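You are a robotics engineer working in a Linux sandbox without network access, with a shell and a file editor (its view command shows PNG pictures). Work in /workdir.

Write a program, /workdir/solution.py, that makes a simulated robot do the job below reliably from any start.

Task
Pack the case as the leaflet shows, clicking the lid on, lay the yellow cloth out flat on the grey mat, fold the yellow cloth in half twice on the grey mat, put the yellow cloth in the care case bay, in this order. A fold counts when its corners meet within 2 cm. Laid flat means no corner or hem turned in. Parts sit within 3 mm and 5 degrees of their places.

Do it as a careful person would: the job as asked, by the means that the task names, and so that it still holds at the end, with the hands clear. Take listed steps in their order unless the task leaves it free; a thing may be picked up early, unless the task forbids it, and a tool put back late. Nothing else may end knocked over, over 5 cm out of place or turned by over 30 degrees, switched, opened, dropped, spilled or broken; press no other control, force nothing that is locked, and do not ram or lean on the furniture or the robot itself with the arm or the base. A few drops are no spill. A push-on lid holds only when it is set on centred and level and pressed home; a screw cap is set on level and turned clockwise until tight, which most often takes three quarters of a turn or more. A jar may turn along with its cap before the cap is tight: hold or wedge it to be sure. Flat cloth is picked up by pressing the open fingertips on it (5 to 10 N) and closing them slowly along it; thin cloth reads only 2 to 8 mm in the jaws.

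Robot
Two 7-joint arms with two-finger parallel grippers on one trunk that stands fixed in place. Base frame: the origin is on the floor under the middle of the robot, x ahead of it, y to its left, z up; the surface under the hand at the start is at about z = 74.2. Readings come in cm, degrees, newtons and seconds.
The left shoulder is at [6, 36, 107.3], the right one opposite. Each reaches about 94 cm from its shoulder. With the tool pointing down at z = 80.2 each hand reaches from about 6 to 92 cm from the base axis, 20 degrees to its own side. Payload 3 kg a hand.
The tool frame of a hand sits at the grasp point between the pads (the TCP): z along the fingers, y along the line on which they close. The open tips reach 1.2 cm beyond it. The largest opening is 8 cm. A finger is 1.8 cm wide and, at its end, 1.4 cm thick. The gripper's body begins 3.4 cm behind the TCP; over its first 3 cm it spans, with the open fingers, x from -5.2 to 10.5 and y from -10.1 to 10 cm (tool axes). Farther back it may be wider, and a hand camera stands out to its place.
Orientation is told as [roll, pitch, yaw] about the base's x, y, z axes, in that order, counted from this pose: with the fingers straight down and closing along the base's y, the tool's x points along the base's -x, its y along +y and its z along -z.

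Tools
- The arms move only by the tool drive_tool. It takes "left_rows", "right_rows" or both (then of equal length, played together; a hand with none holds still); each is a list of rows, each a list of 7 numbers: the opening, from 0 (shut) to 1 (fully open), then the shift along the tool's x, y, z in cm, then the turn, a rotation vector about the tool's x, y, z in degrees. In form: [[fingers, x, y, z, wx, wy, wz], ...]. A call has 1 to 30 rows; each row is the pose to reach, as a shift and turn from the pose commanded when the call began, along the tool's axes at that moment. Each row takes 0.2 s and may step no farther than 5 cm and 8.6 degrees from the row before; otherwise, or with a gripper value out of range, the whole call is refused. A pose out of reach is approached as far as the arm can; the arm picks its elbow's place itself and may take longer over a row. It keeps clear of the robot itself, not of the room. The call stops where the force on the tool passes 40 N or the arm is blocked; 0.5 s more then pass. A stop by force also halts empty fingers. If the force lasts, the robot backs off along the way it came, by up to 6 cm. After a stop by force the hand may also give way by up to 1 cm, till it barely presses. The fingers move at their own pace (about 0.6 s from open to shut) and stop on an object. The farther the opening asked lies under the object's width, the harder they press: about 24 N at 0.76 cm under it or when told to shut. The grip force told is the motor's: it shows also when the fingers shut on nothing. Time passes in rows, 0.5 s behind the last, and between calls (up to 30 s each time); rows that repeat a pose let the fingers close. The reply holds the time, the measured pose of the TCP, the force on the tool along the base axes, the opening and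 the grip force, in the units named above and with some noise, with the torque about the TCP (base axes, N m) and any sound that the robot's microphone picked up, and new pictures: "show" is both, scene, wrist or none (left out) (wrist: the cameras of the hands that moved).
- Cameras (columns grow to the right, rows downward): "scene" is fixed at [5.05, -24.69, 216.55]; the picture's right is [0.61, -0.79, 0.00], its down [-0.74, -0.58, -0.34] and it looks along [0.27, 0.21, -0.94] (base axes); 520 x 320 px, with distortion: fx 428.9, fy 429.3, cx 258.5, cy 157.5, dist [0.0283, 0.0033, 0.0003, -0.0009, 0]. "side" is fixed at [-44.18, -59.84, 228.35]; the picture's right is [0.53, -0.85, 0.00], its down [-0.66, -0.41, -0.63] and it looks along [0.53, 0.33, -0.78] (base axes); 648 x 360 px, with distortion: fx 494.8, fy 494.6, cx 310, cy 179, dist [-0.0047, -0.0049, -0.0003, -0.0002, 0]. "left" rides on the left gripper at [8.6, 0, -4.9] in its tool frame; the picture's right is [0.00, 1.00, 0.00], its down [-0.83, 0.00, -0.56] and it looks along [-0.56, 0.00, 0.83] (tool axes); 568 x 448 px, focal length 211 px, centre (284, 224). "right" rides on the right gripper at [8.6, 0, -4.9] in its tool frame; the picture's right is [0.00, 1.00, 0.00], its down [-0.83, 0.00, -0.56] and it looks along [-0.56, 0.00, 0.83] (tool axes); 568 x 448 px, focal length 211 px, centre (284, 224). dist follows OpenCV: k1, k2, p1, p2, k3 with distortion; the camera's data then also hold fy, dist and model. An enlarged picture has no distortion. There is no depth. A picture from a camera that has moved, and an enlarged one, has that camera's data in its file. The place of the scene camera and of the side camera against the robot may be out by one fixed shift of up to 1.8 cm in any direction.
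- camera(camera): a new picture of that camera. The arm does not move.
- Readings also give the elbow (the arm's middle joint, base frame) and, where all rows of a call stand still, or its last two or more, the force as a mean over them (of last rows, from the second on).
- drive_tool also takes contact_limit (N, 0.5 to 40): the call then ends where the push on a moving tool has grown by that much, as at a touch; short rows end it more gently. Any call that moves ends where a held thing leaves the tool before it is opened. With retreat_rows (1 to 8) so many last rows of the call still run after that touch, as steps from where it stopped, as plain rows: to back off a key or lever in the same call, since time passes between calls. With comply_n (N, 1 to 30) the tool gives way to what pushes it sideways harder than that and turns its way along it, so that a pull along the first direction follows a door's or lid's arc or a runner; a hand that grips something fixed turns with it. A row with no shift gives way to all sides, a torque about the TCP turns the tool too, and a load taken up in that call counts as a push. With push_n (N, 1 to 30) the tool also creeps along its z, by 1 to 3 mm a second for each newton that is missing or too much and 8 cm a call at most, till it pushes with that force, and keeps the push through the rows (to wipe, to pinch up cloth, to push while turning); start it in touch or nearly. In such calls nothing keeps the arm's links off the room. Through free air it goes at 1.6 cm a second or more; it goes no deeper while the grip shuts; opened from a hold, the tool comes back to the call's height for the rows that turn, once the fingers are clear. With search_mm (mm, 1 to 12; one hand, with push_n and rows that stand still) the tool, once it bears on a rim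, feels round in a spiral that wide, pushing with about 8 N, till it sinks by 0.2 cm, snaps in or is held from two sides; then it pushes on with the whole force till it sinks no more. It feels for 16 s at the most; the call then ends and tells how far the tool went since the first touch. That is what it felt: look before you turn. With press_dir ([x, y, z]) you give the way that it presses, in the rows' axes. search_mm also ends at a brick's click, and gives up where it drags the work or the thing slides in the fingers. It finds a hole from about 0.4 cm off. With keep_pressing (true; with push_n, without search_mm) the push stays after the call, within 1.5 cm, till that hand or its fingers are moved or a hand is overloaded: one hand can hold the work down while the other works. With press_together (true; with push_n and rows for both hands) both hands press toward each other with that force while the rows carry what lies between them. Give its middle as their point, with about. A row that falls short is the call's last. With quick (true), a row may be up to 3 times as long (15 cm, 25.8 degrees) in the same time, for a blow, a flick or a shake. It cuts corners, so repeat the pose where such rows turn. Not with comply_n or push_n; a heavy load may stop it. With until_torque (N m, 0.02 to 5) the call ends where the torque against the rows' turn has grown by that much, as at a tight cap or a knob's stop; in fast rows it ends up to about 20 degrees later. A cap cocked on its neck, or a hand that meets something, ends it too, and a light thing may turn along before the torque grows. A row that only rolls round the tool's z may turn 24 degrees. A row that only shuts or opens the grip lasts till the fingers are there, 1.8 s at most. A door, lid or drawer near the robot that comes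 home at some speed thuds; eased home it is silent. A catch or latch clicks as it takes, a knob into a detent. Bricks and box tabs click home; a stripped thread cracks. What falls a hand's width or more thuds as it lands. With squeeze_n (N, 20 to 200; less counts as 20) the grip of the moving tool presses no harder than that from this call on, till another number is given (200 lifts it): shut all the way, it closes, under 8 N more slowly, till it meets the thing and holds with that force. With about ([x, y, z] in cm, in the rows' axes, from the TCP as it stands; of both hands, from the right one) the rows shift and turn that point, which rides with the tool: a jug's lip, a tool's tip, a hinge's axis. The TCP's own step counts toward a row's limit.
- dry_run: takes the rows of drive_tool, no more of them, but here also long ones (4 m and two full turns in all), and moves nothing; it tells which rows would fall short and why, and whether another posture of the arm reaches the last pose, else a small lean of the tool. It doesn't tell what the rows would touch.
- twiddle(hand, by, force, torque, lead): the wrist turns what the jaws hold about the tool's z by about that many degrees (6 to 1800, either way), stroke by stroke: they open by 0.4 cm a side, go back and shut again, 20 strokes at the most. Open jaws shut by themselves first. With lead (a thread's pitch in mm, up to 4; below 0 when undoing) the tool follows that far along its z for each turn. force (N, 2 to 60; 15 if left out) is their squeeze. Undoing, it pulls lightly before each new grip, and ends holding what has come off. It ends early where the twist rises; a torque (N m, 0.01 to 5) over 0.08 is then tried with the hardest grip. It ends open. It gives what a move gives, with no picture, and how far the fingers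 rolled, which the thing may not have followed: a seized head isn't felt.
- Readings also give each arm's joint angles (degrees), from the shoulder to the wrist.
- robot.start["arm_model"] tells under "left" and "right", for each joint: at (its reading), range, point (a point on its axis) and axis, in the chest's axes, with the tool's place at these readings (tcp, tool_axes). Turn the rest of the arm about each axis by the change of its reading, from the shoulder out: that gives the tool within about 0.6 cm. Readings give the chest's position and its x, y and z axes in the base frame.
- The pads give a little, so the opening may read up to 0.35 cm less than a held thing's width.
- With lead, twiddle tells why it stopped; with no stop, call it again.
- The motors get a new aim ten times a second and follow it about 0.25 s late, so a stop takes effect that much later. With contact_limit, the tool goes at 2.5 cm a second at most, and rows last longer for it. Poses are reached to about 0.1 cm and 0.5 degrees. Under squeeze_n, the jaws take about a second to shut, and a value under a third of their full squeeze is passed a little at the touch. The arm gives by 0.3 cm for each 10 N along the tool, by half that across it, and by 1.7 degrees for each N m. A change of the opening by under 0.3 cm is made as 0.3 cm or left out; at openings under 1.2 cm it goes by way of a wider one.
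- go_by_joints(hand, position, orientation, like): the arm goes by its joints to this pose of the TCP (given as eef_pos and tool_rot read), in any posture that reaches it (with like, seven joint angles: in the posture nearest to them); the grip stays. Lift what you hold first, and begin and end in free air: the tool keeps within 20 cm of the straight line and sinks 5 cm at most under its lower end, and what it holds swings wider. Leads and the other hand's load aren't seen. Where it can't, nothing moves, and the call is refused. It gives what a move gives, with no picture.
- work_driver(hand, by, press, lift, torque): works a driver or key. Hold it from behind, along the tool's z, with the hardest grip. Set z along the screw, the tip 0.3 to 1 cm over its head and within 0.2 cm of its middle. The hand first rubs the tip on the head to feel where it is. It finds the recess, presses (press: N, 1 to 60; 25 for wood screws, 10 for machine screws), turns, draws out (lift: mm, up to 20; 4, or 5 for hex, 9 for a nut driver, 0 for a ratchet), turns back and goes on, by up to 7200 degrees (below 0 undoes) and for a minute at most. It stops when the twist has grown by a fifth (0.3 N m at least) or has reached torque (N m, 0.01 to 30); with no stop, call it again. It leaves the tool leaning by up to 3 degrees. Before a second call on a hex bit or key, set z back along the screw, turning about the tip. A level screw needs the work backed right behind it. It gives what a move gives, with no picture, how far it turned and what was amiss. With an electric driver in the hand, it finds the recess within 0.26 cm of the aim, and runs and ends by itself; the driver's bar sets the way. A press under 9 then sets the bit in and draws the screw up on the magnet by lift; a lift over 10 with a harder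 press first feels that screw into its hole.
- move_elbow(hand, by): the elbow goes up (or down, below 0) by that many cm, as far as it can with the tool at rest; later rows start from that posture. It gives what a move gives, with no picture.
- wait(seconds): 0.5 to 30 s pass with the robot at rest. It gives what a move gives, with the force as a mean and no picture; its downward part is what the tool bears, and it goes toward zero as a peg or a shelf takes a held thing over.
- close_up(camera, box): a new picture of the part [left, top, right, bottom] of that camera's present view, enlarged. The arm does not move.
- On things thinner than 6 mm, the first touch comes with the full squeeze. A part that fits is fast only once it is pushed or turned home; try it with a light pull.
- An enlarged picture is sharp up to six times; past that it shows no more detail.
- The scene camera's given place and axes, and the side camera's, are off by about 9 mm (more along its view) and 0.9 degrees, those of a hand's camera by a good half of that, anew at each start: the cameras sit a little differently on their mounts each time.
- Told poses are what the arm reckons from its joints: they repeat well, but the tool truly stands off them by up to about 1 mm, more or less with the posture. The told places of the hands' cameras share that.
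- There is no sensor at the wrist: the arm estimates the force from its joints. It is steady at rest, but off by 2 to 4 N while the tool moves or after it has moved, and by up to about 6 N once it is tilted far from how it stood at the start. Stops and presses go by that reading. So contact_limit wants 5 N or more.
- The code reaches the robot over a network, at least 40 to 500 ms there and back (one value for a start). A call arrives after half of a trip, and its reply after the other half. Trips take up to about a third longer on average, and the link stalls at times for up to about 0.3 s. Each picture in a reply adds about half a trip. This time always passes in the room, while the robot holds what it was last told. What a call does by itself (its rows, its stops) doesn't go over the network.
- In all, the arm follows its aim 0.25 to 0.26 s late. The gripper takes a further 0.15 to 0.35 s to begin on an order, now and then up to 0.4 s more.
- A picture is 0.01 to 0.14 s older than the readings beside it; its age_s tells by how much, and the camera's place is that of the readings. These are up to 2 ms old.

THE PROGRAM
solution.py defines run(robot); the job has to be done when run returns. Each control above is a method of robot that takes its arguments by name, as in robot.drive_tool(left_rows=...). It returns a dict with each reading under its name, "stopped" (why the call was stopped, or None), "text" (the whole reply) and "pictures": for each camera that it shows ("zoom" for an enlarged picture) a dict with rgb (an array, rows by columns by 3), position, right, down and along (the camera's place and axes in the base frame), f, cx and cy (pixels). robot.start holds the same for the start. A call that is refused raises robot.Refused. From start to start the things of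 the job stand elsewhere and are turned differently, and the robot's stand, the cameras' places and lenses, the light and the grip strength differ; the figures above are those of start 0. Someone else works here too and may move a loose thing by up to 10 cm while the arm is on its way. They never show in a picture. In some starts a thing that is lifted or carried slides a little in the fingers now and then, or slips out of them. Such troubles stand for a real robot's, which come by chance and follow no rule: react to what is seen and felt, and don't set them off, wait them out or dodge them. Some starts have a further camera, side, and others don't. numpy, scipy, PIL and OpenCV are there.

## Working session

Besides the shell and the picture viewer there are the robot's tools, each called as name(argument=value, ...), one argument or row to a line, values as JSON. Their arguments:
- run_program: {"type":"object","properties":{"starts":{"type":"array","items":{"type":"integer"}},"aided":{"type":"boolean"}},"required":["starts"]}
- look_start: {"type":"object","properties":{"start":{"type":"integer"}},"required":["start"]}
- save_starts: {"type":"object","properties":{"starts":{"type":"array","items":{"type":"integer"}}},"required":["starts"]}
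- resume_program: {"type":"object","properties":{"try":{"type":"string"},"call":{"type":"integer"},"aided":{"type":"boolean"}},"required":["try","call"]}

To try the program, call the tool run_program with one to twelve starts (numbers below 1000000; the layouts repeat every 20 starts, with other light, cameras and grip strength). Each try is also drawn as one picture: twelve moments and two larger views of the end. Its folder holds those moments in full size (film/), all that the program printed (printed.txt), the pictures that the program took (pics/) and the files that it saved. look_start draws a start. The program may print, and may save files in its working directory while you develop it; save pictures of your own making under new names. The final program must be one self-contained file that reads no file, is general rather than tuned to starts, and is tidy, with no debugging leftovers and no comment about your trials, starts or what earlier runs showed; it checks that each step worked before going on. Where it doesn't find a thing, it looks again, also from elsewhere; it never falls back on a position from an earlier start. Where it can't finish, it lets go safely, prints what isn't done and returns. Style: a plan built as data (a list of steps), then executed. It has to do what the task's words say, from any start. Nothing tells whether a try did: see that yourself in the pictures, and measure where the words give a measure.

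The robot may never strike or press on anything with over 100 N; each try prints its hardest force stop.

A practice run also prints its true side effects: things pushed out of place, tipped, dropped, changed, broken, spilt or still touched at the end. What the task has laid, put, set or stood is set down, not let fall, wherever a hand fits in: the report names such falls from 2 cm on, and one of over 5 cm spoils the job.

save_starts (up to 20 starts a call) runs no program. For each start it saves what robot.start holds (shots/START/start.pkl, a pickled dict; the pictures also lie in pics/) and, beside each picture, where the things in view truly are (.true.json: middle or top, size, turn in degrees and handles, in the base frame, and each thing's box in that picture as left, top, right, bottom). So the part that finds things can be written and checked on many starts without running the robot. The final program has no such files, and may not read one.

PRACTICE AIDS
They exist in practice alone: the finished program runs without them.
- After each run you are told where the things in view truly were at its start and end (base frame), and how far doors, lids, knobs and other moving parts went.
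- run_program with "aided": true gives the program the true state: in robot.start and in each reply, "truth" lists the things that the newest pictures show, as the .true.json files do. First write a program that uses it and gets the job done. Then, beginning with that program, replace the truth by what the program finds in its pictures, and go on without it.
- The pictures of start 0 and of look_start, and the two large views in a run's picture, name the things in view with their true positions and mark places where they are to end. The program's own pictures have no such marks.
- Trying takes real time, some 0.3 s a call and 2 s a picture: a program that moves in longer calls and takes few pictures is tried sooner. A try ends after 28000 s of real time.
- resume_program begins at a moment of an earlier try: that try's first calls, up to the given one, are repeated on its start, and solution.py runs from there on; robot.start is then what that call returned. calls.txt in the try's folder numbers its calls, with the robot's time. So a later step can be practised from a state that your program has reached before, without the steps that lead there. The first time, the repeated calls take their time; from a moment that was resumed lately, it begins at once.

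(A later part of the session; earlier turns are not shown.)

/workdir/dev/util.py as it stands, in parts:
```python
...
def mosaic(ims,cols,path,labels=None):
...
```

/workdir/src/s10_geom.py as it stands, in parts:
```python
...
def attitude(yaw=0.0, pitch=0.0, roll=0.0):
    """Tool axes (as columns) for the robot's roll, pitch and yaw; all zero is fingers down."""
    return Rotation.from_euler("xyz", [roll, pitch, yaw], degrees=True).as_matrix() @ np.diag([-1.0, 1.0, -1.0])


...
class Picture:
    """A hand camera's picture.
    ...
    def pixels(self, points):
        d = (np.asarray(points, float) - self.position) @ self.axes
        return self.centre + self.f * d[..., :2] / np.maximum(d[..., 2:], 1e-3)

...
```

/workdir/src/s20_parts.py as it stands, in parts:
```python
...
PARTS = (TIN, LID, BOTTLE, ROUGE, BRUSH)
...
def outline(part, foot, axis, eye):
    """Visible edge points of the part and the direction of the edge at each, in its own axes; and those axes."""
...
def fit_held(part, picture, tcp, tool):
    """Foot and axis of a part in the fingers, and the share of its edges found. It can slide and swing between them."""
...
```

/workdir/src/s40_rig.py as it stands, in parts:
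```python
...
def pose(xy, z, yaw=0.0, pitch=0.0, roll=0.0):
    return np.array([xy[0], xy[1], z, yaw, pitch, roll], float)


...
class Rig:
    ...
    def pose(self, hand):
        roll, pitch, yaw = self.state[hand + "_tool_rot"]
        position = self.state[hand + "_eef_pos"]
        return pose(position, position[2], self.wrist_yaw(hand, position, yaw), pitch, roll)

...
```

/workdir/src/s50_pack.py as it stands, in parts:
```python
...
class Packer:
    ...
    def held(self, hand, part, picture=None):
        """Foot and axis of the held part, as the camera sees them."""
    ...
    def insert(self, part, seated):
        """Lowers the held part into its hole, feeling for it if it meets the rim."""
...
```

```bash
cd /workdir && cat src/s40_rig.py src/s50_pack.py
```

```text
# ---------------------------------------------------------------- the arms

TIP = 1.2                                       # the fingertips reach this far beyond the TCP
CAMERA_PLACE = np.array([8.6, 0.0, -4.9])       # in tool axes
CAMERA_AXES = np.array([[0.0, -0.83, -0.56], [1.0, 0.0, 0.0], [0.0, -0.56, 0.83]])
PICTURE_SIZE = np.array([568, 448])
FOCAL_LENGTH = 211.0
REACH = 75.0                                    # from the shoulder, on the level, with the fingers down
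SIDE = {"left": 1, "right": -1}


def pose(xy, z, yaw=0.0, pitch=0.0, roll=0.0):
    return np.array([xy[0], xy[1], z, yaw, pitch, roll], float)


def raised(place, z):
    return np.r_[place[:2], z, place[3:]]


class Rig:
    """Both arms and their cameras. A pose is [x, y, z, yaw, pitch, roll] of the TCP."""

    def __init__(self, robot):
        self.robot = robot
        self.state = robot.start
        chest = np.array(self.state["chest position"])
        self.shoulder = {h: (chest + self.state["arm_model"][h]["point"][1])[:2] for h in HANDS}
        self.opening = {h: 8.0 for h in HANDS}
        self.mount = {h: np.zeros(6) for h in HANDS}
        self.grey = {h: np.full(3, 120.0) for h in HANDS}

    # readings

    def pose(self, hand):
        roll, pitch, yaw = self.state[hand + "_tool_rot"]
        position = self.state[hand + "_eef_pos"]
        return pose(position, position[2], self.wrist_yaw(hand, position, yaw), pitch, roll)

    def width(self, hand):
        return self.state[hand + "_width"]

    def force(self, hand):
        return np.array(self.state[hand + "_contact_force"])

    def stretch(self, hand, xy):
        return np.linalg.norm(np.asarray(xy)[..., :2] - self.shoulder[hand], axis=-1)

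    def easy_yaw(self, hand, xy):
        """The yaw in the middle of the wrist's range."""
        return bearing(np.asarray(xy[:2]) - self.shoulder[hand]) - 45 * SIDE[hand]

    def wrist_yaw(self, hand, xy, yaw, period=360.0):
        """Of the yaws that equal this one up to `period`, the one nearest the middle of the wrist's range."""
        middle = self.easy_yaw(hand, xy)
        return middle + wrap(yaw - middle, period)

    # moves

    def play(self, tracks, **options):
        """Drives the hands through these poses, one per row. Returns why it stopped early, or None."""
        base = {hand: self.pose(hand) for hand in tracks}
        done, total = 0, len(next(iter(tracks.values())))
        while done < total:
            count = min(30, total - done)
            for hand, track in tracks.items():
                turned = np.linalg.norm(np.array(track[done:done + count])[:, 3:] - base[hand][3:], axis=1)
                count = min(count, max(1, int(np.argmax(np.r_[turned, np.inf] > 120))))
            rows = {}
            for hand, track in tracks.items():
                axes = attitude(*base[hand][3:])
                rows[hand + "_rows"] = [
                    [self.opening[hand] / 8, *((p[:3] - base[hand][:3]) @ axes).tolist(),
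                     *Rotation.from_matrix(axes.T @ attitude(*p[3:])).as_rotvec(degrees=True).tolist()]
                    for p in track[done:done + count]]
                base[hand] = track[done + count - 1]
            self.state = self.robot.drive_tool(**rows, **options)
            if self.state["stopped"]:
                return self.state["stopped"]
            done += count
        return None

    def move(self, paths, step=4.0, rest=0, smooth=False, **options):
        """Moves the hands together through their waypoints, by at most `step` cm a row, and rests for some rows."""
        paths = {hand: np.vstack([self.pose(hand), path]) for hand, path in paths.items()}
        legs = np.max([np.maximum(np.linalg.norm(np.diff(path[:, :3], axis=0), axis=1) / step,
                                  np.linalg.norm(np.diff(path[:, 3:], axis=0), axis=1) / 7.0)
                       for path in paths.values()], 0)
        if smooth:
            marks = np.r_[0, np.cumsum(legs + 1e-6)]
            ramp = np.arange(1, np.ceil(marks[-1]) + 4)
            pace = np.minimum(1, np.minimum(ramp, ramp[::-1]) / 4)
            times = np.cumsum(pace) / pace.sum() * marks[-1]
        else:
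            marks = np.r_[0, np.cumsum(np.maximum(1, np.ceil(legs - 0.02)))]
            times = np.arange(1, marks[-1] + 1)
        times = np.r_[times, [marks[-1]] * rest]
        return self.play({hand: np.stack([np.interp(times, marks, column) for column in path.T], 1)
                          for hand, path in paths.items()}, **options)

    def go(self, hand, *path, **options):
        return self.move({hand: path}, **options)

    def settle(self, hand, target, tolerance=0.035):
        """Takes out what is left of the way to `target`."""
        for _ in range(3):
            gap = target - self.pose(hand)
            if np.linalg.norm(gap[:2]) < tolerance and abs(gap[2]) < 0.1 and np.abs(gap[4:]).max() < 0.35:
                break
            self.go(hand, target, rest=1)

    def set_opening(self, hands, opening, **options):
        for hand in hands:
            self.opening[hand] = float(np.clip(opening, 0, 8))
        return self.play({hand: [self.pose(hand)] * 2 for hand in hands}, **options)

    def lower(self, hand, z, step=0.25, limit=5.0):
        """Goes straight down to z, and tells whether something stopped it first."""
        return self.go(hand, raised(self.pose(hand), z), step=step, contact_limit=limit) is not None

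    # cameras

    @staticmethod
    def viewpoint(target, distance, yaw, pitch):
        """The pose from which the camera looks straight at `target` from this far."""
        tool = attitude(yaw, pitch)
        position = np.asarray(target) - tool @ (CAMERA_PLACE + distance * CAMERA_AXES[:, 2])
        return pose(position, position[2], yaw, pitch)

    def look(self, hand, target=None, radius=None):
        """A picture, enlarged around `target` if one is given, with the hand itself blanked."""
        place = self.pose(hand)
        tool = attitude(*place[3:])
        if target is None:
            data = self.robot.camera(camera=hand)["pictures"][hand]
        else:
            offset = ((np.asarray(target) - place[:3]) @ tool - CAMERA_PLACE) @ CAMERA_AXES
            depth = max(offset[2], 1.0)
            half = PICTURE_SIZE / PICTURE_SIZE[1] * np.clip(radius * FOCAL_LENGTH / depth, 38, PICTURE_SIZE[1] / 2)
            middle = np.clip(PICTURE_SIZE / 2 + FOCAL_LENGTH * offset[:2] / depth, half, PICTURE_SIZE - half)
            box = np.clip(np.r_[middle - half, middle + half].round(), 0, np.tile(PICTURE_SIZE, 2))
            data = self.robot.close_up(camera=hand, box=box.astype(int).tolist())["pictures"]["zoom"]
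        picture = Picture(data, self.mount[hand], self.grey[hand])
        gap = self.width(hand) / 2
        margin = 0.8 if self.mount[hand].any() else 5.0
        for side in (1, -1):
            finger = np.r_[box_corners((-0.95, 0.95), (side * gap, side * (gap + 1.45)), (TIP, -1.0)),
                           box_corners((-1.1, 1.1), (side * (gap + 0.3), side * (gap + 2.8)), (-3.2, -4.4))]
            picture.hide(finger @ tool.T + place[:3], margin)
        picture.hide(box_corners((-3.2, 3.2), (-10.1, 10.1), (-3.4, -5.0)) @ tool.T + place[:3], margin)
        return picture


# ---------------------------------------------------------------- the job: getting one's bearings

CRUISE = 14.0  # height of the TCP over the table at which an empty hand passes over everything loose


class Bench:
    """What is known about the table, and the moves that all steps share."""

    def __init__(self, robot):
        self.rig = Rig(robot)
        self.table = None
        self.mat = None
        self.case = None
        self.feet = {}     # part -> where its foot stands
        self.packed = []
        self.heap = np.zeros((0, 2))  # places that the loose cloth covers

    @property
    def mat_top(self):
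        return self.table + MAT_THICKNESS

    def floor_at(self, xy, radius=0.0):
        on_mat = np.abs(self.mat.local(xy)).max() < MAT_SIDE / 2 + radius
        return self.mat_top if on_mat else self.table

    def rest_pose(self, hand):
        xy = self.mat.world(-8.0, 40.0 * SIDE[hand])
        return pose([np.clip(xy[0], 40, 52), np.clip(xy[1], -58, 46)], self.table + 30)

    def fly(self, hand, target, **options):
        """Takes an empty hand to `target`, up and over whatever is on the table."""
        start = self.rig.pose(hand)
        path = [target]
        if np.linalg.norm(start[:2] - target[:2]) > 1.5 or np.abs(start[3:] - target[3:]).max() > 10:
            level = self.table + CRUISE
            path = [raised(p, level) for p in (start, target) if p[2] < level - 0.3] + path
        stopped = self.rig.go(hand, *path, **options)
        return stopped is None and np.linalg.norm(self.rig.pose(hand)[:3] - target[:3]) < 1.0

    def park(self, hand):
        if np.linalg.norm(self.rig.pose(hand)[:3] - self.rest_pose(hand)[:3]) > 2:
            self.fly(hand, self.rest_pose(hand))

    def give_room(self, hand, xy):
        """Parks the other hand if it is near the place that this one is going to."""
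        other = HANDS[1 - HANDS.index(hand)]
        if (self.rig.pose(other)[1] - xy[1]) * SIDE[other] < 34:
            self.park(other)

    def view(self, hand, target, distance, yaw, pitch, radius):
        """A picture of `target` from the given distance and direction, or from as near to that as the hand reaches."""
        place = self.rig.viewpoint(target, distance, yaw, pitch)
        outward = place[:2] - self.rig.shoulder[hand]
        place[:2] -= unit(outward) * max(0.0, np.linalg.norm(outward) - (REACH - 4 - 0.4 * max(pitch, 0)))
        self.give_room(hand, place)
        self.fly(hand, place, rest=1)
        return self.rig.look(hand, target, radius)

    def get_bearings(self, table_guess=74.0):
        """Finds the mat, feels its height, calibrates both hand cameras on it and finds the case."""
        rig = self.rig
        self.table = table_guess
        rig.move({"left": [pose((48, 45), self.table + 34)], "right": [pose((55, -24), self.table + 34, 0, 25)]}, rest=1)
        for xy in ((55, -24), (50, -5), (62, -14), (45, -38)):
            rig.go("right", pose(xy, self.table + 34, 0, 25), rest=1)
            survey = rig.look("right")
            self.mat = find_mat(survey, self.mat_top)
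            if self.mat:
                break
        else:
            raise Trouble("the grey mat was not found")
        self.feel_mat()
        for hand in reversed(HANDS):
            self.calibrate_camera(hand)
        self.mat = find_mat(survey.remount(rig.mount["right"]), self.mat_top) or self.mat

    def feel_mat(self):
        rig = self.rig
        spot = self.mat.world(-6.0, -4.0)
        self.fly("right", pose(spot, self.mat_top + TIP + 3))
        for _ in range(4):
            rig.lower("right", self.mat_top + TIP - 3, step=0.3, limit=6.0)
            touch = rig.pose("right")
            rig.play({"right": [touch] * 4}, push_n=5)
            if rig.force("right")[2] > 2:
                break
        else:
            raise Trouble("the mat was not felt")
        self.table = rig.pose("right")[2] - TIP - MAT_THICKNESS

    def calibrate_camera(self, hand):
        rig = self.rig
        target = at(self.mat.world(-3.0, 4.0 * SIDE[hand]), self.mat_top)
        views = [(34, 0, 26), (25, 25, 8), (25, -100, 12), (32, -70, 20), (28, -35, 30), (22, -50, 0)]
        pictures = []
        for distance, yaw, pitch in views:
            pictures.append(self.view(hand, target, distance, yaw * SIDE[hand], pitch, 17))
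            if len(pictures) >= 4:
                mount, error = calibrate(pictures, self.mat, self.mat_top)
                if error < 0.05 and np.abs(mount).max() < 3:
                    rig.mount[hand] = mount
                    shown = Grid(target, 12, 1).view(pictures[0], self.mat_top)
                    rig.grey[hand] = np.nanmedian(shown.reshape(-1, 3), 0)
                    return
        raise Trouble(f"the {hand} camera could not be calibrated on the mat")


# ---------------------------------------------------------------- the job: packing

def gap_to_box(local, radius, xs, ys):
    """Distance on the level from a disc to a box."""
    out = np.maximum([xs[0] - local[0], ys[0] - local[1]], [local[0] - xs[1], local[1] - ys[1]])
    return np.linalg.norm(np.maximum(out, 0)) + min(out.max(), 0) - radius


def gap_to_path(points, start, end):
    way = end[:2] - start[:2]
    share = np.clip((points[..., :2] - start[:2]) @ way / max(way @ way, 1e-6), 0, 1)
    return np.linalg.norm(points[..., :2] - start[:2] - np.multiply.outer(share, way), axis=-1)


class Packer:
    """Puts the parts into the case. The right hand serves the case; the left hands parts over by way of the mat."""

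    def __init__(self, bench):
        self.bench, self.rig = bench, bench.rig
        self.tin_offset = np.zeros(2)

    # looking

    def locate_case(self):
        bench = self.bench
        for ahead, left, yaw in ((-3, -24, 0), (0, -34, 20), (-8, -14, -20)):
            target = at(bench.mat.world(ahead, left), bench.table)
            case = find_case(bench.view("right", target, 44, yaw, 22, 40), bench.table)
            if case is None:
                continue
            row = at(case.world(HOLE_ROW, 0.0), bench.table + CASE_RACK)
            picture = bench.view("right", row, 26, case.yaw, 22, 12)
            if self.refit_case(picture, case, 2.0):
                return
        raise Trouble("the case was not found")

    def refit_case(self, picture, case, shift, standing=()):
        bench = self.bench
        empty = [part for part in HOLES if part not in bench.packed]
        if shift:
            case, _ = find_holes(picture, case, bench.table, empty, shift, 4.5 if len(empty) > 1 else 0)
        case, share = fit_holes(picture, case, bench.table, empty, standing)
        note("case", case, share)
        if share > 0.5:
            bench.case = case
        return share > 0.5

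    def survey(self, parts):
        """Finds these parts on the table or the mat, looking from more sides until all are plain to see."""
        bench = self.bench
        centre = bench.mat.world(-5.0, 33.0)
        pictures = []
        for hand, ahead, left, yaw in (("left", -4, 34, 0), ("left", -6, 30, -75), ("right", -6, 8, 50),
                                       ("left", -10, 38, 40), ("left", 4, 30, -130)):
            pictures.append(bench.view(hand, at(bench.mat.world(ahead, left), bench.table), 38, yaw, 12, 25))
            if len(pictures) < 2:
                continue
            bench.heap = cloth_places(pictures, centre, bench.table)
            known = {p: foot for p, foot in bench.feet.items() if p not in parts}
            missing = []
            for part in sorted(parts, key=(LID, TIN, BOTTLE, ROUGE, BRUSH).index):
                xy, score = find_standing(part, pictures, bench.mat.world(-2.0, 20.0), 40, bench.table, known.items())
                note("survey", part.name, xy, score)
                if score > 0.38:
                    known[part] = at(xy, bench.floor_at(xy, part.radius))
                else:
                    missing.append(part)
            bench.feet = known
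            if not missing:
                return
        raise Trouble("not found: " + ", ".join(part.name for part in missing))

    def sight(self, hand, part, near, floor, reach=4.0):
        """The exact place of a part that stands within `reach` of `near`, or None."""
        picture = self.rig.look(hand, at(near, floor + part.height / 2), 3 + part.height / 3 + reach / 2)
        xy, score = find_standing(part, [picture], near, reach, floor)
        if score < 0.25:
            note("sight", part.name, "none", score)
            return None
        xy, share = fit_standing(part, picture, xy, floor)
        note("sight", part.name, xy, score, share)
        return xy if share > 0.5 else None

    # planning

    def clearances(self, part, xy, yaw, opening):
        """How far the hand, holding `part` at xy, keeps from each other part."""
        level = self.bench.floor_at(xy, part.radius) + part.grip
        gaps = {}
        for other, foot in self.bench.feet.items():
            if other is part:
                continue
            local = Frame(np.asarray(xy[:2]), yaw).local(foot)
            above = foot[2] + other.height - level
            side = opening / 2 + np.interp(above, [0, 3.4], [1.5, 2.8])
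            gaps[other] = gap_to_box(local, other.radius, (-1.1, 1.1), (-side, side)) if above > -TIP - 0.3 else 9.0
            if above > 3.4 - 0.5:
                gaps[other] = min(gaps[other], gap_to_box(local, other.radius, (-10.5, 5.2), (-10.1, 10.1)))
        return gaps

    def best_yaw(self, hand, part, xy):
        """The best yaw for handling the part at xy, and the parts that are in the way even so."""
        opening = min(8.0, 2 * part.radius + 1.8)
        choices = []
        for yaw in np.arange(-270.0, 270.0, 10.0):
            if abs(yaw - self.rig.easy_yaw(hand, xy)) > 130:
                continue
            gaps = self.clearances(part, xy, yaw, opening)
            blockers = [other for other, gap in gaps.items() if gap < 0.7]
            heap = Frame(np.asarray(xy[:2]), yaw).local(self.bench.heap)
            under_fingers = np.sum((np.abs(heap[:, 0]) < 1.6) & (np.abs(heap[:, 1]) < opening / 2 + 2.2))
            under_body = np.sum((np.abs(heap[:, 0] + 3) < 7) & (np.abs(heap[:, 1]) < 9))
            cost = (10 * len(blockers) - min([2.5, *gaps.values()]) + 0.5 * under_fingers + 0.01 * under_body
                    + abs(yaw) / 150)
            choices.append((cost, yaw, blockers))
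        return min(choices, key=lambda choice: choice[0])[1:]

    def free_spot(self, part, hands):
        """A place on the mat within reach of these hands, clear of the other parts."""
        bench = self.bench
        spots = bench.mat.world(*np.meshgrid(np.arange(-14, 14.1, 2), np.arange(-14, 14.1, 2))).reshape(-1, 2)
        merit = -sum(3 * np.maximum(self.rig.stretch(hand, spots) - REACH + 2, 0) for hand in hands)
        if len(bench.heap):
            merit += 2 * np.minimum(np.linalg.norm(spots[:, None] - bench.heap, axis=-1).min(1), 7)
        for other, foot in bench.feet.items():
            if other is not part:
                distance = np.linalg.norm(spots - foot[:2], axis=1)
                merit += 3 * np.minimum(distance, 8) + (abs(other.height - part.height) > 2.4) * np.minimum(distance, 17)
        shared = spots[np.argmin(np.maximum(*(self.rig.stretch(hand, spots) for hand in HANDS)))]
        away = np.linalg.norm(spots - shared, axis=1)
        low_ones_left = any(low not in bench.packed for low in (TIN, LID))
        merit += 0.8 * np.minimum(away, 17) if part.height > 5 and low_ones_left else -0.05 * away
        return spots[np.argmax(merit - 0.02 * np.linalg.norm(spots - bench.feet[part][:2], axis=1))]

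    def carry_level(self, part, start, end):
        """The height of the TCP at which the part and the hand pass over everything between two places."""
        bench = self.bench
        tops = [(foot, other.radius, foot[2] + other.height) for other, foot in bench.feet.items() if other is not part]
        tops += [(bench.case.world(a, b), 3.0, bench.table + CASE_HEIGHT)
                 for a in np.linspace(-12, 12, 6) for b in np.linspace(-10, 10, 5)]
        level = bench.mat_top + 2.0 + part.grip
        for place, radius, top in tops:
            gap = gap_to_path(np.asarray(place), start, end) - radius
            if gap < max(part.radius + 1.5, 4.0):
                level = max(level, top + 1.2 + part.grip)
            elif gap < 16:
                level = max(level, top + 1.2 - 3.4)
        if len(bench.heap) and gap_to_path(bench.heap, start, end).min() < part.radius + 1.5:
            level = max(level, bench.table + 8.5 + part.grip)
        return level

    # handling

    def pick(self, hand, part):
        """Takes hold of the part where it stands. False if it has to be looked for again."""
        bench, rig = self.bench, self.rig
        foot = bench.feet[part]
        yaw, _ = self.best_yaw(hand, part, foot)
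        bench.give_room(hand, foot)
        rig.opening[hand] = min(8.0, 2 * part.radius + 1.8)
        tallest = max(f[2] + p.height for p, f in bench.feet.items() if np.linalg.norm(f[:2] - foot[:2]) < 17)
        hover = max(foot[2] + part.height + 3.5, tallest - 1.0, foot[2] + 8.0)
        bench.fly(hand, pose(foot, hover, yaw), rest=1)
        xy = self.sight(hand, part, foot[:2], foot[2])
        if xy is None:
            return False
        moved = np.linalg.norm(xy - foot[:2]) > 1.0
        bench.feet[part] = foot = at(xy, bench.floor_at(xy, part.radius))
        if moved:
            return False
        rig.go(hand, pose(foot, hover, yaw), pose(foot, foot[2] + part.height + TIP + 0.6, yaw), step=2.0)
        grasp = pose(foot, foot[2] + part.grip, yaw)
        if rig.go(hand, grasp, step=0.5, contact_limit=8) and rig.pose(hand)[2] > grasp[2] + 0.3:
            note("blocked", rig.pose(hand), grasp, rig.force(hand))
            rig.go(hand, raised(rig.pose(hand), hover), step=2.0)
            return False
        rig.settle(hand, grasp, 0.06)
        rig.set_opening([hand], 0)
        note("gripped", part.name, rig.width(hand), rig.pose(hand) - grasp)
        if abs(rig.width(hand) - part.grip_width + 0.1) > 0.4:
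            self.let_go(hand, part)
            return False
        return True

    def let_go(self, hand, part):
        rig = self.rig
        rig.set_opening([hand], max(rig.width(hand), part.grip_width) + 0.7)
        rig.opening[hand] = max(rig.opening[hand], 2 * part.radius + 0.6)
        place = rig.pose(hand)
        clear = place[2] + part.height - part.grip + TIP + 0.5
        rig.go(hand, raised(place, clear), raised(place, max(clear + 2.0, self.bench.table + 10)), step=1.5, rest=1)

    def carry(self, hand, part, target):
        """Lifts the held part, takes it over and lowers it to the pose `target`. False if it got lost."""
        rig = self.rig
        start = rig.pose(hand)
        level = max(self.carry_level(part, start, target), target[2])
        stopped = rig.go(hand, raised(start, level), step=2.0, smooth=True)
        stopped = stopped or rig.go(hand, raised(target, level), target, step=3.5, smooth=True, rest=1)
        if stopped:
            note("carry", stopped, rig.width(hand))
        return rig.width(hand) > part.grip_width - 1.0

    def held(self, hand, part, picture=None):
        """Foot and axis of the held part, as the camera sees them."""
        place = self.rig.pose(hand)
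        tool = attitude(*place[3:])
        middle = place[:3] + tool[:, 2] * (part.grip - part.height / 2)
        picture = picture or self.rig.look(hand, middle, max(4.5, part.height * 0.6))
        foot, axis, share = fit_held(part, picture, place[:3], tool)
        note("held", part.name, (foot - place[:3]) @ tool - [0, 0, part.grip], np.degrees(np.arcsin(axis @ tool[:, 0])), share)
        if share < 0.4:
            return place[:3] + tool[:, 2] * part.grip, -tool[:, 2]
        return foot, axis

    def upright_over(self, hand, foot, axis, target):
        """The pose in which the held part stands upright with its foot at `target`."""
        place = self.rig.pose(hand)
        tool = attitude(*place[3:])
        lean = np.degrees(np.arcsin(np.clip(axis @ tool[:, 0], -1, 1)))
        pitch = lean if abs(lean) > 1.0 else 0.0
        position = target - attitude(place[3], pitch) @ ((foot - place[:3]) @ tool)
        return pose(position, position[2], place[3], pitch)

    def set_down(self, hand, part, spot):
        bench, rig = self.bench, self.rig
        yaw, _ = self.best_yaw(hand, part, spot)
        bench.give_room(hand, spot)
        if not self.carry(hand, part, pose(spot, bench.mat_top + part.grip + 2.0, yaw)):
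            return False
        target = self.upright_over(hand, *self.held(hand, part), at(spot, bench.mat_top))
        rig.go(hand, raised(target, target[2] + 0.6), step=1.0)
        rig.lower(hand, target[2] - 0.4, step=0.15)
        note("set down", rig.pose(hand) - target, rig.force(hand))
        self.let_go(hand, part)
        bench.feet[part] = at(spot, bench.mat_top)
        return True

    def fetch(self, part):
        """Gets the part into the right hand, first moving aside whatever stands in the way."""
        wanted = [part]
        for _ in range(14):
            current = wanted[-1]
            foot = self.bench.feet[current]
            hand = "right" if self.rig.stretch("right", foot) < REACH else "left"
            _, blockers = self.best_yaw(hand, current, foot)
            blockers = [other for other in blockers if other not in wanted and other not in self.bench.packed]
            if blockers:
                wanted.append(max(blockers, key=lambda other: other.height))
            elif not self.pick(hand, current):
                if self.bench.feet[current] is foot:
                    self.survey([p for p in PARTS if p not in self.bench.packed])
            elif current is part and hand == "right":
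                return
            elif not self.set_down(hand, current, self.free_spot(current, {hand, "right"})):
                self.survey([p for p in PARTS if p not in self.bench.packed])
            elif current is not part:
                wanted.pop()
        raise Trouble(f"the {part.name} could not be picked up")

    def seat(self, part):
        """Where the part's foot belongs."""
        bench = self.bench
        if part is LID:
            return self.seat(TIN) + at(self.tin_offset, TIN.height + 0.15 - LID.height)
        return at(bench.case.world(HOLE_ROW, HOLES[part][0]), bench.table + CASE_FLOOR)

    def line_up(self, part):
        """Brings the held part over its seat, and gives the pose of the hand with the part seated."""
        bench, rig = self.bench, self.rig
        hover = bench.table + (CASE_FLOOR + TIN.height + 1.5 if part is LID else CASE_HEIGHT + 0.8)
        if not self.carry("right", part, pose(self.seat(part), hover + part.grip, bench.case.yaw)):
            return None
        foot, axis = self.held("right", part)
        standing = [(part, foot)] + [(p, bench.feet[p]) for p in bench.packed]
        picture = rig.look("right", at(self.seat(part), bench.table + CASE_RACK), 9.0 if part is LID else 6.0)
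        if not self.refit_case(picture, bench.case, 0, standing):
            raise Trouble("the holes were not seen")
        return self.upright_over("right", foot, axis, self.seat(part))

    def insert(self, part, seated):
        """Lowers the held part into its hole, feeling for it if it meets the rim."""
        rig = self.rig
        depth = CASE_RACK - CASE_FLOOR
        above = raised(seated, seated[2] + depth + 0.4)
        rig.go("right", raised(seated, rig.pose("right")[2]), above, step=1.0, rest=1)
        rig.settle("right", above)
        for _ in range(3):
            note("above", rig.pose("right") - above)
            rig.lower("right", seated[2] - 0.4, step=0.2)
            note("lowered", rig.pose("right") - seated, rig.force("right"))
            if rig.pose("right")[2] < seated[2] + 0.3:
                return True
            rig.play({"right": [rig.pose("right")] * 3}, push_n=6, search_mm=3)
            note("searched", rig.pose("right") - seated, rig.force("right"), rig.state["stopped"])
        return False

    def click_on(self, seated):
        """Sets the held lid on the tin and presses it home."""
        rig = self.rig
        above = raised(seated, seated[2] + LID.height + 0.4)
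        rig.go("right", raised(seated, rig.pose("right")[2]), above, step=1.0, rest=1)
        rig.settle("right", above)
        note("above", rig.pose("right") - above)
        rig.lower("right", seated[2] - 0.4, step=0.15)
        note("lowered", rig.pose("right") - seated, rig.force("right"), rig.state["text"][-200:])
        rig.play({"right": [rig.pose("right")] * 8}, push_n=15)
        note("pushed", rig.pose("right") - seated, rig.force("right"), rig.state["text"][-200:])
        self.let_go("right", LID)
        top = self.seat(LID) + UP * LID.height
        rig.opening["right"] = 1.5
        rig.go("right", pose(top, rig.pose("right")[2], seated[3]), pose(top, top[2] + TIP + 1.2, seated[3]), step=2.0)
        rig.lower("right", top[2] + TIP - 0.5, step=0.2)
        note("touched", rig.pose("right")[2] - top[2] - TIP, rig.force("right"))
        rig.play({"right": [rig.pose("right")] * 10}, push_n=28)
        note("pressed", rig.pose("right")[2] - top[2] - TIP, rig.force("right"), rig.state["text"][-200:])
        rig.go("right", raised(rig.pose("right"), self.bench.table + 10), step=1.5, rest=1)
        return True

    def pack(self, part):
        bench = self.bench
        for _ in range(3):
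            self.fetch(part)
            seated = self.line_up(part)
            if seated is None:
                self.survey([p for p in PARTS if p not in bench.packed])
                continue
            if part is LID:
                self.click_on(seated)
            else:
                if not self.insert(part, seated):
                    raise Trouble("insert")
                self.let_go("right", part)
            seat = self.seat(part)
            xy = self.sight("right", part, seat[:2], seat[2], 1.0)
            note("seated", part.name, None if xy is None else xy - seat[:2])
            if part is TIN and xy is not None:
                self.tin_offset = xy - seat[:2]
            bench.feet[part] = seat
            bench.packed.append(part)
            return
```

```bash
cd /workdir && cat dev/mk.sh dev/devhead.py dev/x_pack.py dev/lib.py dev/util.py; ls runs; ls runs/008_start17; cat runs/008_start17/log.txt | cut -c1-260
```

```text
#!/bin/bash
# development build: sources + logging + an experiment's run()
cd /workdir; cat src/s[0-8]*.py dev/devhead.py $1 > solution.py; python3 -m py_compile solution.py; date
import pickle, time
_T0=time.time(); _LOG=open('log.txt','w'); _RIG=[]
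np.set_printoptions(precision=2,suppress=True,linewidth=200)
def note(*a):
    t=_RIG[0].state['clock'] if _RIG else 0
    print('%6.1f %4d'%(t,time.time()-_T0),*[round(float(x),2) if isinstance(x,(float,np.floating)) else (repr(x) if isinstance(x,str) and '\n' in x else x) for x in a],file=_LOG,flush=True)
_look=Rig.look; _N=[0]
def _keep(self,hand,*a,**k):
    p=_look(self,hand,*a,**k); _N[0]+=1
    q=Picture.__new__(Picture); q.__dict__.update(p.__dict__); d=dict(q.__dict__); d['rgb']=d['rgb'].astype(np.float16)
    d.update(hand=hand,pose=self.pose(hand),width=self.width(hand),clock=self.state['clock'],truth=self.state.get('truth'))
    pickle.dump(d,open('look%03d.pkl'%_N[0],'wb')); note('   look',_N[0],hand)
    return p
Rig.look=_keep
_init=Rig.__init__
def _i(self,robot):
    if 'arm_model' not in robot.start: robot.start['arm_model']={h:{'point':[0,np.array([6,36*SIDE[h],0])]} for h in HANDS}
    _init(self,robot); _RIG[:]=[self]
Rig.__init__=_i
def truth(name):
    for t in _RIG[0].state.get('truth') or []:
        if t['name']==name: return t
def run(robot):
    bench=Bench(robot); pk=Packer(bench)
    bench.get_bearings(); note('table',bench.table,bench.mat,bench.rig.mount)
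    pk.locate_case(); pk.survey(PARTS)
    for part in PARTS: pk.pack(part)
    bench.park('right')
import glob
_src=''.join(open(f).read() for f in sorted(glob.glob('/workdir/src/s*.py')))
exec(compile(_src,'solution_src','exec'))
import numpy as np, cv2, pickle, json, glob
def load_start(s):
    d=pickle.load(open(f'/workdir/shots/{s}/start.pkl','rb'))
    th={}
    for f in glob.glob(f'/workdir/shots/{s}/pics/*.true.json'):
        for t in json.load(open(f))['things']: th[t['name']]=t
    return d,th
def load_pic(path):
    path=path.replace('.png','').replace('.json','')
    p=json.load(open(path+'.json'))
    for k in('position','right','down','along'): p[k]=np.array(p[k],float)
    p['rgb']=cv2.imread(path+'.png')[:,:,::-1].copy()
    return p
def proj(p,X):
    d=np.asarray(X,float)-p['position']
    z=d@p['along']; x=d@p['right']/z; y=d@p['down']/z
    if 'dist' in p:
        k1,k2,p1,p2,k3=p['dist']; r2=x*x+y*y; k=1+k1*r2+k2*r2*r2+k3*r2**3
        x,y=x*k+2*p1*x*y+p2*(r2+2*x*x),y*k+p1*(r2+2*y*y)+2*p2*x*y
    return np.stack([p['cx']+p['f']*x,p['cy']+p.get('fy',p['f'])*y],-1)
def ortho(p,c,half,res,z):
    n=int(2*half*res); a=half-(np.arange(n)+.5)/res
    X,Y=np.meshgrid(c[0]+a,c[1]+a,indexing='ij')
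    uv=proj(p,np.stack([X,Y,np.full_like(X,z)],-1)).astype(np.float32)-0.5
    return cv2.remap(p['rgb'],uv[...,0],uv[...,1],cv2.INTER_CUBIC)
def mosaic(ims,cols,path,labels=None):
    ims=[np.ascontiguousarray(i) for i in ims]
    h=max(i.shape[0] for i in ims); w=max(i.shape[1] for i in ims)
    rows=(len(ims)+cols-1)//cols; M=np.zeros((rows*h,cols*w,3),np.uint8)
    for k,i in enumerate(ims):
        if i.ndim==2: i=np.dstack([i]*3)
        if labels is not None: i=i.copy(); cv2.putText(i,str(labels[k]),(3,14),0,0.5,(0,255,255),1)
        M[k//cols*h:k//cols*h+i.shape[0],k%cols*w:k%cols*w+i.shape[1]]=i
    cv2.imwrite(path,M[:,:,::-1])
002_start0
003_start13
004_start13
005_start0
005_start1
005_start2
005_start7
006_start11
006_start17
006_start18
006_start2
006_start25
006_start3
006_start7
006_start8
007_start18
008_start0
008_start17
008_start18
calls.txt
film
film.png
log.txt
look001.pkl
look002.pkl
look003.pkl
look004.pkl
look005.pkl
look006.pkl
look007.pkl
look008.pkl
look009.pkl
look010.pkl
look011.pkl
look012.pkl
look013.pkl
look014.pkl
look015.pkl
look016.pkl
look017.pkl
look018.pkl
look019.pkl
look020.pkl
look021.pkl
look022.pkl
look023.pkl
look024.pkl
look025.pkl
look026.pkl
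look027.pkl
look028.pkl
look029.pkl
look030.pkl
look031.pkl
look032.pkl
look033.pkl
look034.pkl
look035.pkl
pics
printed.txt
solution.py
   3.5    2    look 1 right
  13.9   10    look 2 right
  15.8   12    look 3 right
  20.8   15    look 4 right
  22.6   16    look 5 right
  29.2   21    look 6 left
  31.1   22    look 7 left
  36.1   25    look 8 left
  37.9   26    look 9 left
  37.9   28 table 74.06 Frame(origin=array([ 60.98, -18.41]), yaw=0.0) {'left': array([ 0.19,  0.17,  0.8 , -0.13,  0.13,  0.12]), 'right': array([ 0.14, -0.31, -0.43,  1.11, -0.44, -0.73])}
  41.4   30    look 10 right
  45.2   35    look 11 right
  45.2   35 case Frame(origin=array([ 57.99, -51.  ]), yaw=-0.09767355938584235) 0.95
  48.4   37    look 12 left
  51.4   40    look 13 left
  51.4   40 survey red lid [51.66  1.55] 0.74
  51.4   41 survey wax tin [41.55 16.62] 0.68
  51.4   41 survey polish bottle [51.46 10.75] 0.66
  51.4   42 survey rouge stick [41.95  6.03] 0.77
  51.4   43 survey wax brush [46.04 28.67] 0.7
  61.9   50    look 14 right
  61.9   50 sight wax tin [41.46 16.53] 0.72 0.91
  69.8   55 gripped wax tin 4.9 [ 0.03 -0.04  0.05  0.    0.2   0.  ]
  77.1   62    look 15 right
  77.1   62 held wax tin [-0.02 -0.    0.07] 0.28 0.88
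  77.1   63    look 16 right
  77.1   63 case Frame(origin=array([ 57.98, -50.96]), yaw=-0.26182960210303624) 0.6
  78.8   64 above [-0.03 -0.01 -0.05 -0.   -0.2  -0.1 ]
  81.5   66 lowered [ 0.06 -0.03 -0.03  0.   -0.2   0.  ] [1.3 0.3 0.9]
  84.6   69    look 17 right
  84.6   69 sight wax tin [ 67.93 -48.94] 0.4 0.92
  84.6   69 seated wax tin [-0.03  0.04]
  89.4   72    look 18 right
  89.4   72 sight red lid [51.61  1.64] 0.79 0.73
  94.1   75 gripped red lid 5.31 [ 0.04  0.04 -0.01  0.    0.    0.3 ]
 100.4   83    look 19 right
 100.4   83 held red lid [-0.19  0.    0.65] -10.94 0.85
 100.4   84    look 20 right
 100.4   84 case Frame(origin=array([ 57.92, -50.94]), yaw=-0.12309646788856751) 0.61
 104.9   88 above [-0.07 -0.07  0.03 -0.    0.14 -0.1 ]
 108.2   92 lowered [ 0.02 -0.05  0.22  0.   -0.06 -0.1 ] [ 0.8 -0.2  1.2] "0], [0.0, 1.0, 0.0], [0.0, 0.0, 1.0]]\nstopped in row 14 (right hand): the force on the tool changed by as much as was asked; the commanded pose now lies on the row's line, as far alon
 110.3   94 pushed [ 0.32 -0.08 -0.07  0.   -0.36 -0.3 ] [-0.5 -0.6 14. ] "9.51, -46.5, 127.41]\nright joints allow a turn about the tool's z of: [170.0, -240.0]\nchest position: [-0.03, 0.0, 107.31]\nchest axes: [[1.0, 0.0, 0.0003], [0.0, 1.0, -0.0002], [-0.0
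 117.1  100 touched 0.31 [0.6 0.4 1.4]
 119.7  103 pressed 0.15 [-8.   0.9 28.8] " 126.72]\nright joints allow a turn about the tool's z of: [160.0, -230.0]\nchest position: [-0.08, 0.05, 107.3]\nchest axes: [[1.0, 0.0, 0.0008], [0.0, 1.0, -0.0005], [-0.0008, 0.0005, 1.0]]\nheard: snap"
 121.0  105    look 21 right
 121.0  105 sight red lid [ 68.15 -48.9 ] 0.64 0.75
 121.0  105 seated red lid [0.29 0.  ]
 125.2  109    look 22 right
 125.2  110 sight polish bottle [51.5  10.92] 0.87 0.73
 130.9  115 gripped polish bottle 0.0 [ 1.31 -4.2   8.12 -0.1   0.2   0.2 ]
 134.3  118    look 23 right
 134.3  118 sight polish bottle [51.5  10.85] 0.79 0.78
 140.0  123 gripped polish bottle 0.0 [ 1.33 -4.14  8.53 -0.1   0.2   0.2 ]
 143.6  126    look 24 right
 143.6  126 sight polish bottle [51.49 10.85] 0.83 0.8
 149.4  130 gripped polish bottle 0.0 [ 1.34 -4.14  8.53 -0.1   0.2   0.2 ]
 152.9  132    look 25 right
 152.9  132 sight polish bottle [51.5  10.85] 0.84 0.81
 158.4  136 gripped polish bottle 0.0 [ 1.33 -4.14  8.53 -0.1   0.2   0.2 ]
 162.1  139    look 26 right
 162.1  139 sight polish bottle [51.5  10.85] 0.84 0.8
 167.5  142 gripped polish bottle 0.0 [ 1.33 -4.14  8.53 -0.1   0.2   0.2 ]
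 170.9  145    look 27 right
 170.9  145 sight polish bottle [51.5  10.85] 0.85 0.8
 176.3  149 gripped polish bottle 0.0 [ 1.33 -4.14  8.53 -0.1   0.2   0.2 ]
 179.7  152    look 28 right
 179.7  152 sight polish bottle [51.5  10.85] 0.83 0.78
 185.4  156 gripped polish bottle 0.0 [ 1.33 -4.14  8.54 -0.1   0.2   0.2 ]
 188.8  159    look 29 right
 188.8  159 sight polish bottle [51.5  10.85] 0.85 0.8
 194.1  163 gripped polish bottle 0.0 [ 1.33 -4.14  8.53 -0.1   0.2   0.2 ]
 197.6  167    look 30 right
 197.6  168 sight polish bottle [51.5  10.85] 0.84 0.8
 203.1  174 gripped polish bottle 0.0 [ 1.33 -4.14  8.53 -0.1   0.2   0.2 ]
 206.5  178    look 31 right
 206.5  178 sight polish bottle [51.49 10.85] 0.85 0.77
 212.0  184 gripped polish bottle 0.0 [ 1.34 -4.14  8.53 -0.1   0.2   0.2 ]
 215.6  187    look 32 right
 215.6  187 sight polish bottle [51.5  10.85] 0.85 0.77
 221.3  193 gripped polish bottle 0.0 [ 1.33 -4.14  8.54 -0.1   0.2   0.2 ]
 224.6  196    look 33 right
 224.6  196 sight polish bottle [51.5  10.85] 0.8 0.81
 230.5  201 gripped polish bottle 0.0 [ 1.33 -4.14  8.53 -0.1   0.2   0.2 ]
 234.1  206    look 34 right
 234.1  206 sight polish bottle [51.49 10.85] 0.81 0.8
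 239.6  213 gripped polish bottle 0.0 [ 1.34 -4.14  8.53 -0.1   0.2   0.2 ]
 243.2  217    look 35 right
 243.2  218 sight polish bottle [51.49 10.85] 0.84 0.8
 248.7  223 gripped polish bottle 0.0 [ 1.34 -4.14  8.53 -0.1   0.2   0.2 ]
```

```bash
cd /workdir && grep -n "" runs/008_start17/calls.txt | sed -n 75,110p | cut -c1-330; ls runs/008_start17/film runs/008_start17/pics | head -30; cat runs/008_start17/printed.txt | tail -20
```

```text
75:75 127.7 s drive_tool
76:76 128.4 s drive_tool
77:77 129.2 s drive_tool
78:78 130.9 s drive_tool
79:79 132.3 s drive_tool
80:80 133.0 s drive_tool
81:81 134.3 s drive_tool
82:82 134.3 s close_up
83:83 135.3 s drive_tool
84:84 136.0 s drive_tool
85:85 136.8 s drive_tool
86:86 137.5 s drive_tool
87:87 138.3 s drive_tool
88:88 140.0 s drive_tool
89:89 141.6 s drive_tool
90:90 142.3 s drive_tool
91:91 143.6 s drive_tool
92:92 143.6 s close_up
93:93 144.5 s drive_tool
94:94 145.4 s drive_tool
95:95 146.1 s drive_tool
96:96 146.9 s drive_tool
97:97 147.6 s drive_tool
98:98 149.4 s drive_tool
99:99 150.9 s drive_tool
100:100 151.7 s drive_tool
101:101 152.9 s drive_tool
102:102 153.0 s close_up
103:103 153.9 s drive_tool
104:104 154.6 s drive_tool
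105:105 155.4 s drive_tool
106:106 156.1 s drive_tool
107:107 156.8 s drive_tool
108:108 158.4 s drive_tool
109:109 159.9 s drive_tool
110:110 160.7 s drive_tool
runs/008_start17/film:
00_0s.png
01_20s.png
02_36s.png
03_58s.png
04_77s.png
05_96s.png
06_114s.png
07_135s.png
08_160s.png
09_189s.png
10_223s.png
11_251s.png

runs/008_start17/pics:
000_left.json
000_left.png
000_right.json
000_right.png
000_scene.json
000_scene.png
000_side.json
000_side.png
003_right.json
003_right.png
010_zoom.json
010_zoom.png
012_zoom.json
012_zoom.png
016_zoom.json
Traceback (most recent call last):
  File "solution.py", line 1157, in run
    for part in PARTS: pk.pack(part)
                       ~~~~~~~^^^^^^
  File "solution.py", line 1110, in pack
    self.fetch(part)
    ~~~~~~~~~~^^^^^^
  File "solution.py", line 1046, in fetch
    raise Trouble(f"the {part.name} could not be picked up")
<run_path>.Trouble: the polish bottle could not be picked up
```

View /workdir/runs/008_start17/film.png

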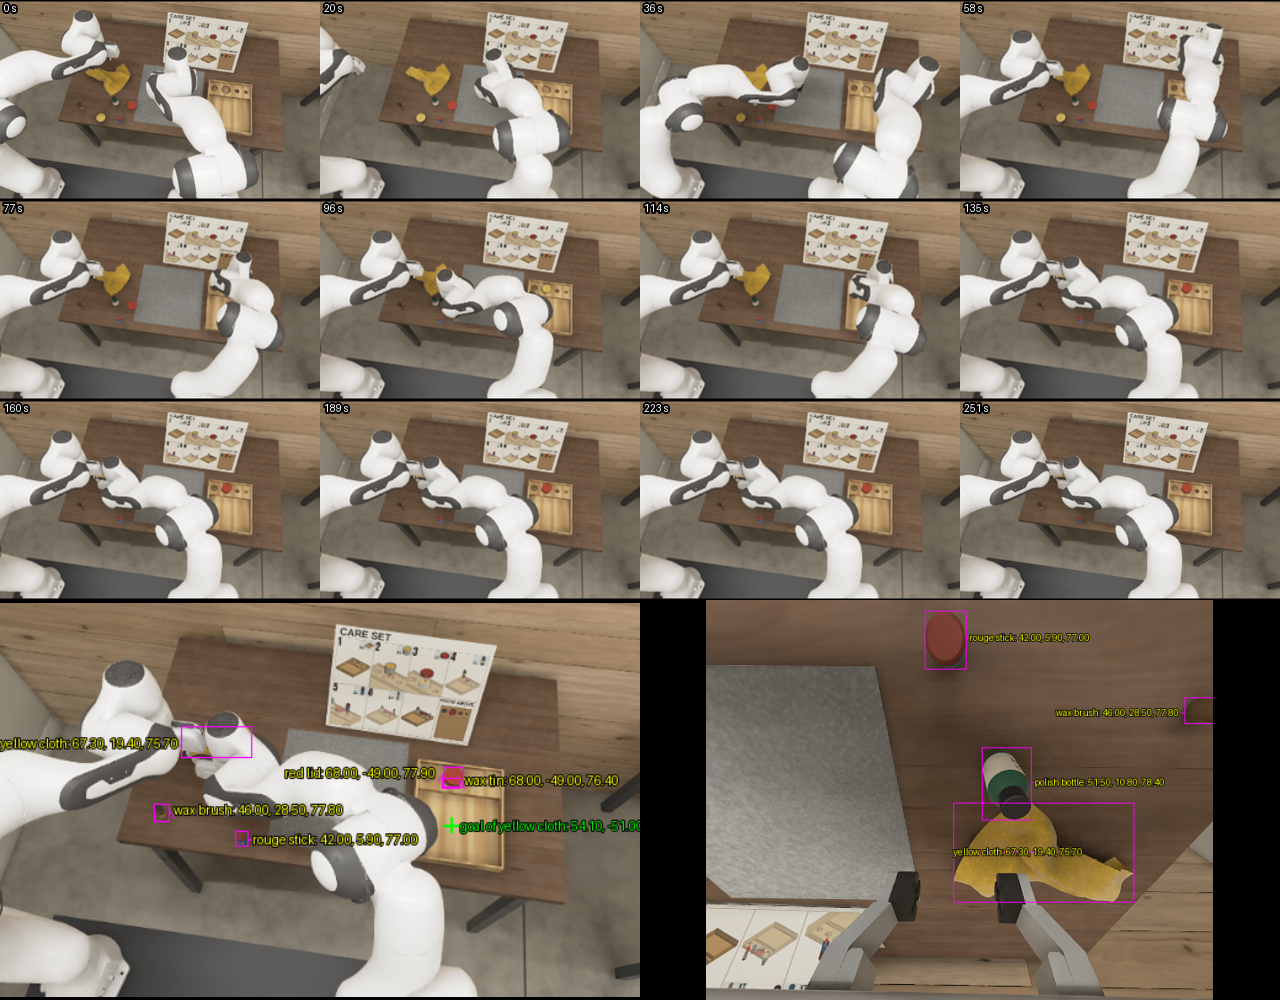

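```bash
cd /workdir && cat > dev/lib.py <<'EOF'
import glob, pickle, sys
sys.path.insert(0,'/workdir/dev')
from util import *
def note(*a): print(*a)
_src=''.join(open(f).read() for f in sorted(glob.glob('/workdir/src/s[0-8]*.py')))
exec(compile(_src,'solution_src','exec'))
np.set_printoptions(precision=2,suppress=True,linewidth=200)
def load_look(run,n):
    d=pickle.load(open('/workdir/runs/%s/look%03d.pkl'%(run,n),'rb'))
    p=Picture.__new__(Picture); p.__dict__.update(d); p.rgb=p.rgb.astype(np.float32)
    return p
def img(p,gain=1.0):
    return np.clip(np.nan_to_num(p.rgb)*gain,0,255).astype(np.uint8).copy()
def dots(im,uv,col=(0,255,255),r=1):
    for u in np.asarray(uv).reshape(-1,2):
        if np.isfinite(u).all() and np.abs(u).max()<1e4: cv2.circle(im,(int(round(u[0])),int(round(u[1]))),r,col,-1)
    return im
EOF
grep -h "held\|look" runs/008_start0/log.txt | grep -B1 held; echo; grep -h "held\|look" runs/008_start18/log.txt | grep -B1 held
cat > dev/t_held.py <<'EOF'
exec(open('/workdir/dev/lib.py').read())
import re
ims=[];labs=[]
for run in sys.argv[1:]:
    L=open(f'/workdir/runs/{run}/log.txt').read().split('\n')
    for a,b in zip(L,L[1:]):
        if ' held ' in b and 'look' in a:
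            n=int(a.split()[3]); part=[p for p in PARTS if p.name in b][0]; p=load_look(run,n)
            tool=attitude(*p.pose[3:]); foot,axis,share=fit_held(part,p,p.pose[:3],tool)
            im=img(p); pts,_,axes=outline(part,foot,axis,p.position); dots(im,p.pixels(pts@axes.T+foot))
            f0=p.pose[:3]+tool[:,2]*part.grip; pts,_,axes=outline(part,f0,-tool[:,2],p.position); dots(im,p.pixels(pts@axes.T+f0),(255,0,255))
            ims.append(cv2.resize(im,(426,336),interpolation=cv2.INTER_AREA)); labs.append('%s %d %s %.1f %.2f'%(run[4:],n,((foot-p.pose[:3])@tool-[0,0,part.grip]).round(2)[[0,2]],np.degrees(np.arcsin(axis@tool[:,0])),share))
mosaic(ims,4,'/workdir/v/held.png',labs)
EOF
python3 dev/t_held.py 008_start0 008_start17 008_start18
```

```text
  79.2   66    look 15 left
  79.2   66 held wax tin [-0.11  0.    0.14] -1.0 0.94
--
 104.8   91    look 17 right
 104.8   91 held wax tin [ 0.32  0.   -0.13] -1.83 0.81
 104.8   92    look 18 right
 115.7  104 searched [-0.02 -0.07  0.07 -0.2   0.23 -0.5 ] [-0.2 -0.9 -0.9] stopped in row 3 (right hand): it sank and bears again, or is held from two sides; the commanded pose is now the measured one
--
 141.0  134    look 21 right
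 141.0  134 held red lid [ 0.15 -0.   -0.15] -0.57 0.97
--
 176.1  171    look 25 left
 176.1  172 held polish bottle [-0.35 -0.    0.48] -2.64 0.59
--
 203.5  203    look 27 right
 203.5  203 held polish bottle [-0.16  0.   -0.21] 3.0 0.85

  71.7   53    look 14 left
  79.7   58 carry stopped in row 5 (left hand): the held thing left the tool; the commanded pose is now the measured one 3.78
--
 105.9   80    look 18 left
 105.9   80 held wax tin [-0.02  0.    0.03] -0.27 0.92
 121.1   91    look 19 right
 129.5   96 carry stopped in row 6 (right hand): the held thing left the tool; the commanded pose is now the measured one 3.53
--
 215.2  178    look 29 right
 215.2  179 held wax tin [-0.53 -0.    0.06] 2.3 0.88
--
 246.1  220    look 33 right
 246.1  220 held red lid [-0.25  0.    0.54] -5.51 1.0
--
 287.8  276    look 37 right
 287.8  276 held polish bottle [-0.19 -0.    0.03] 0.64 0.81
```

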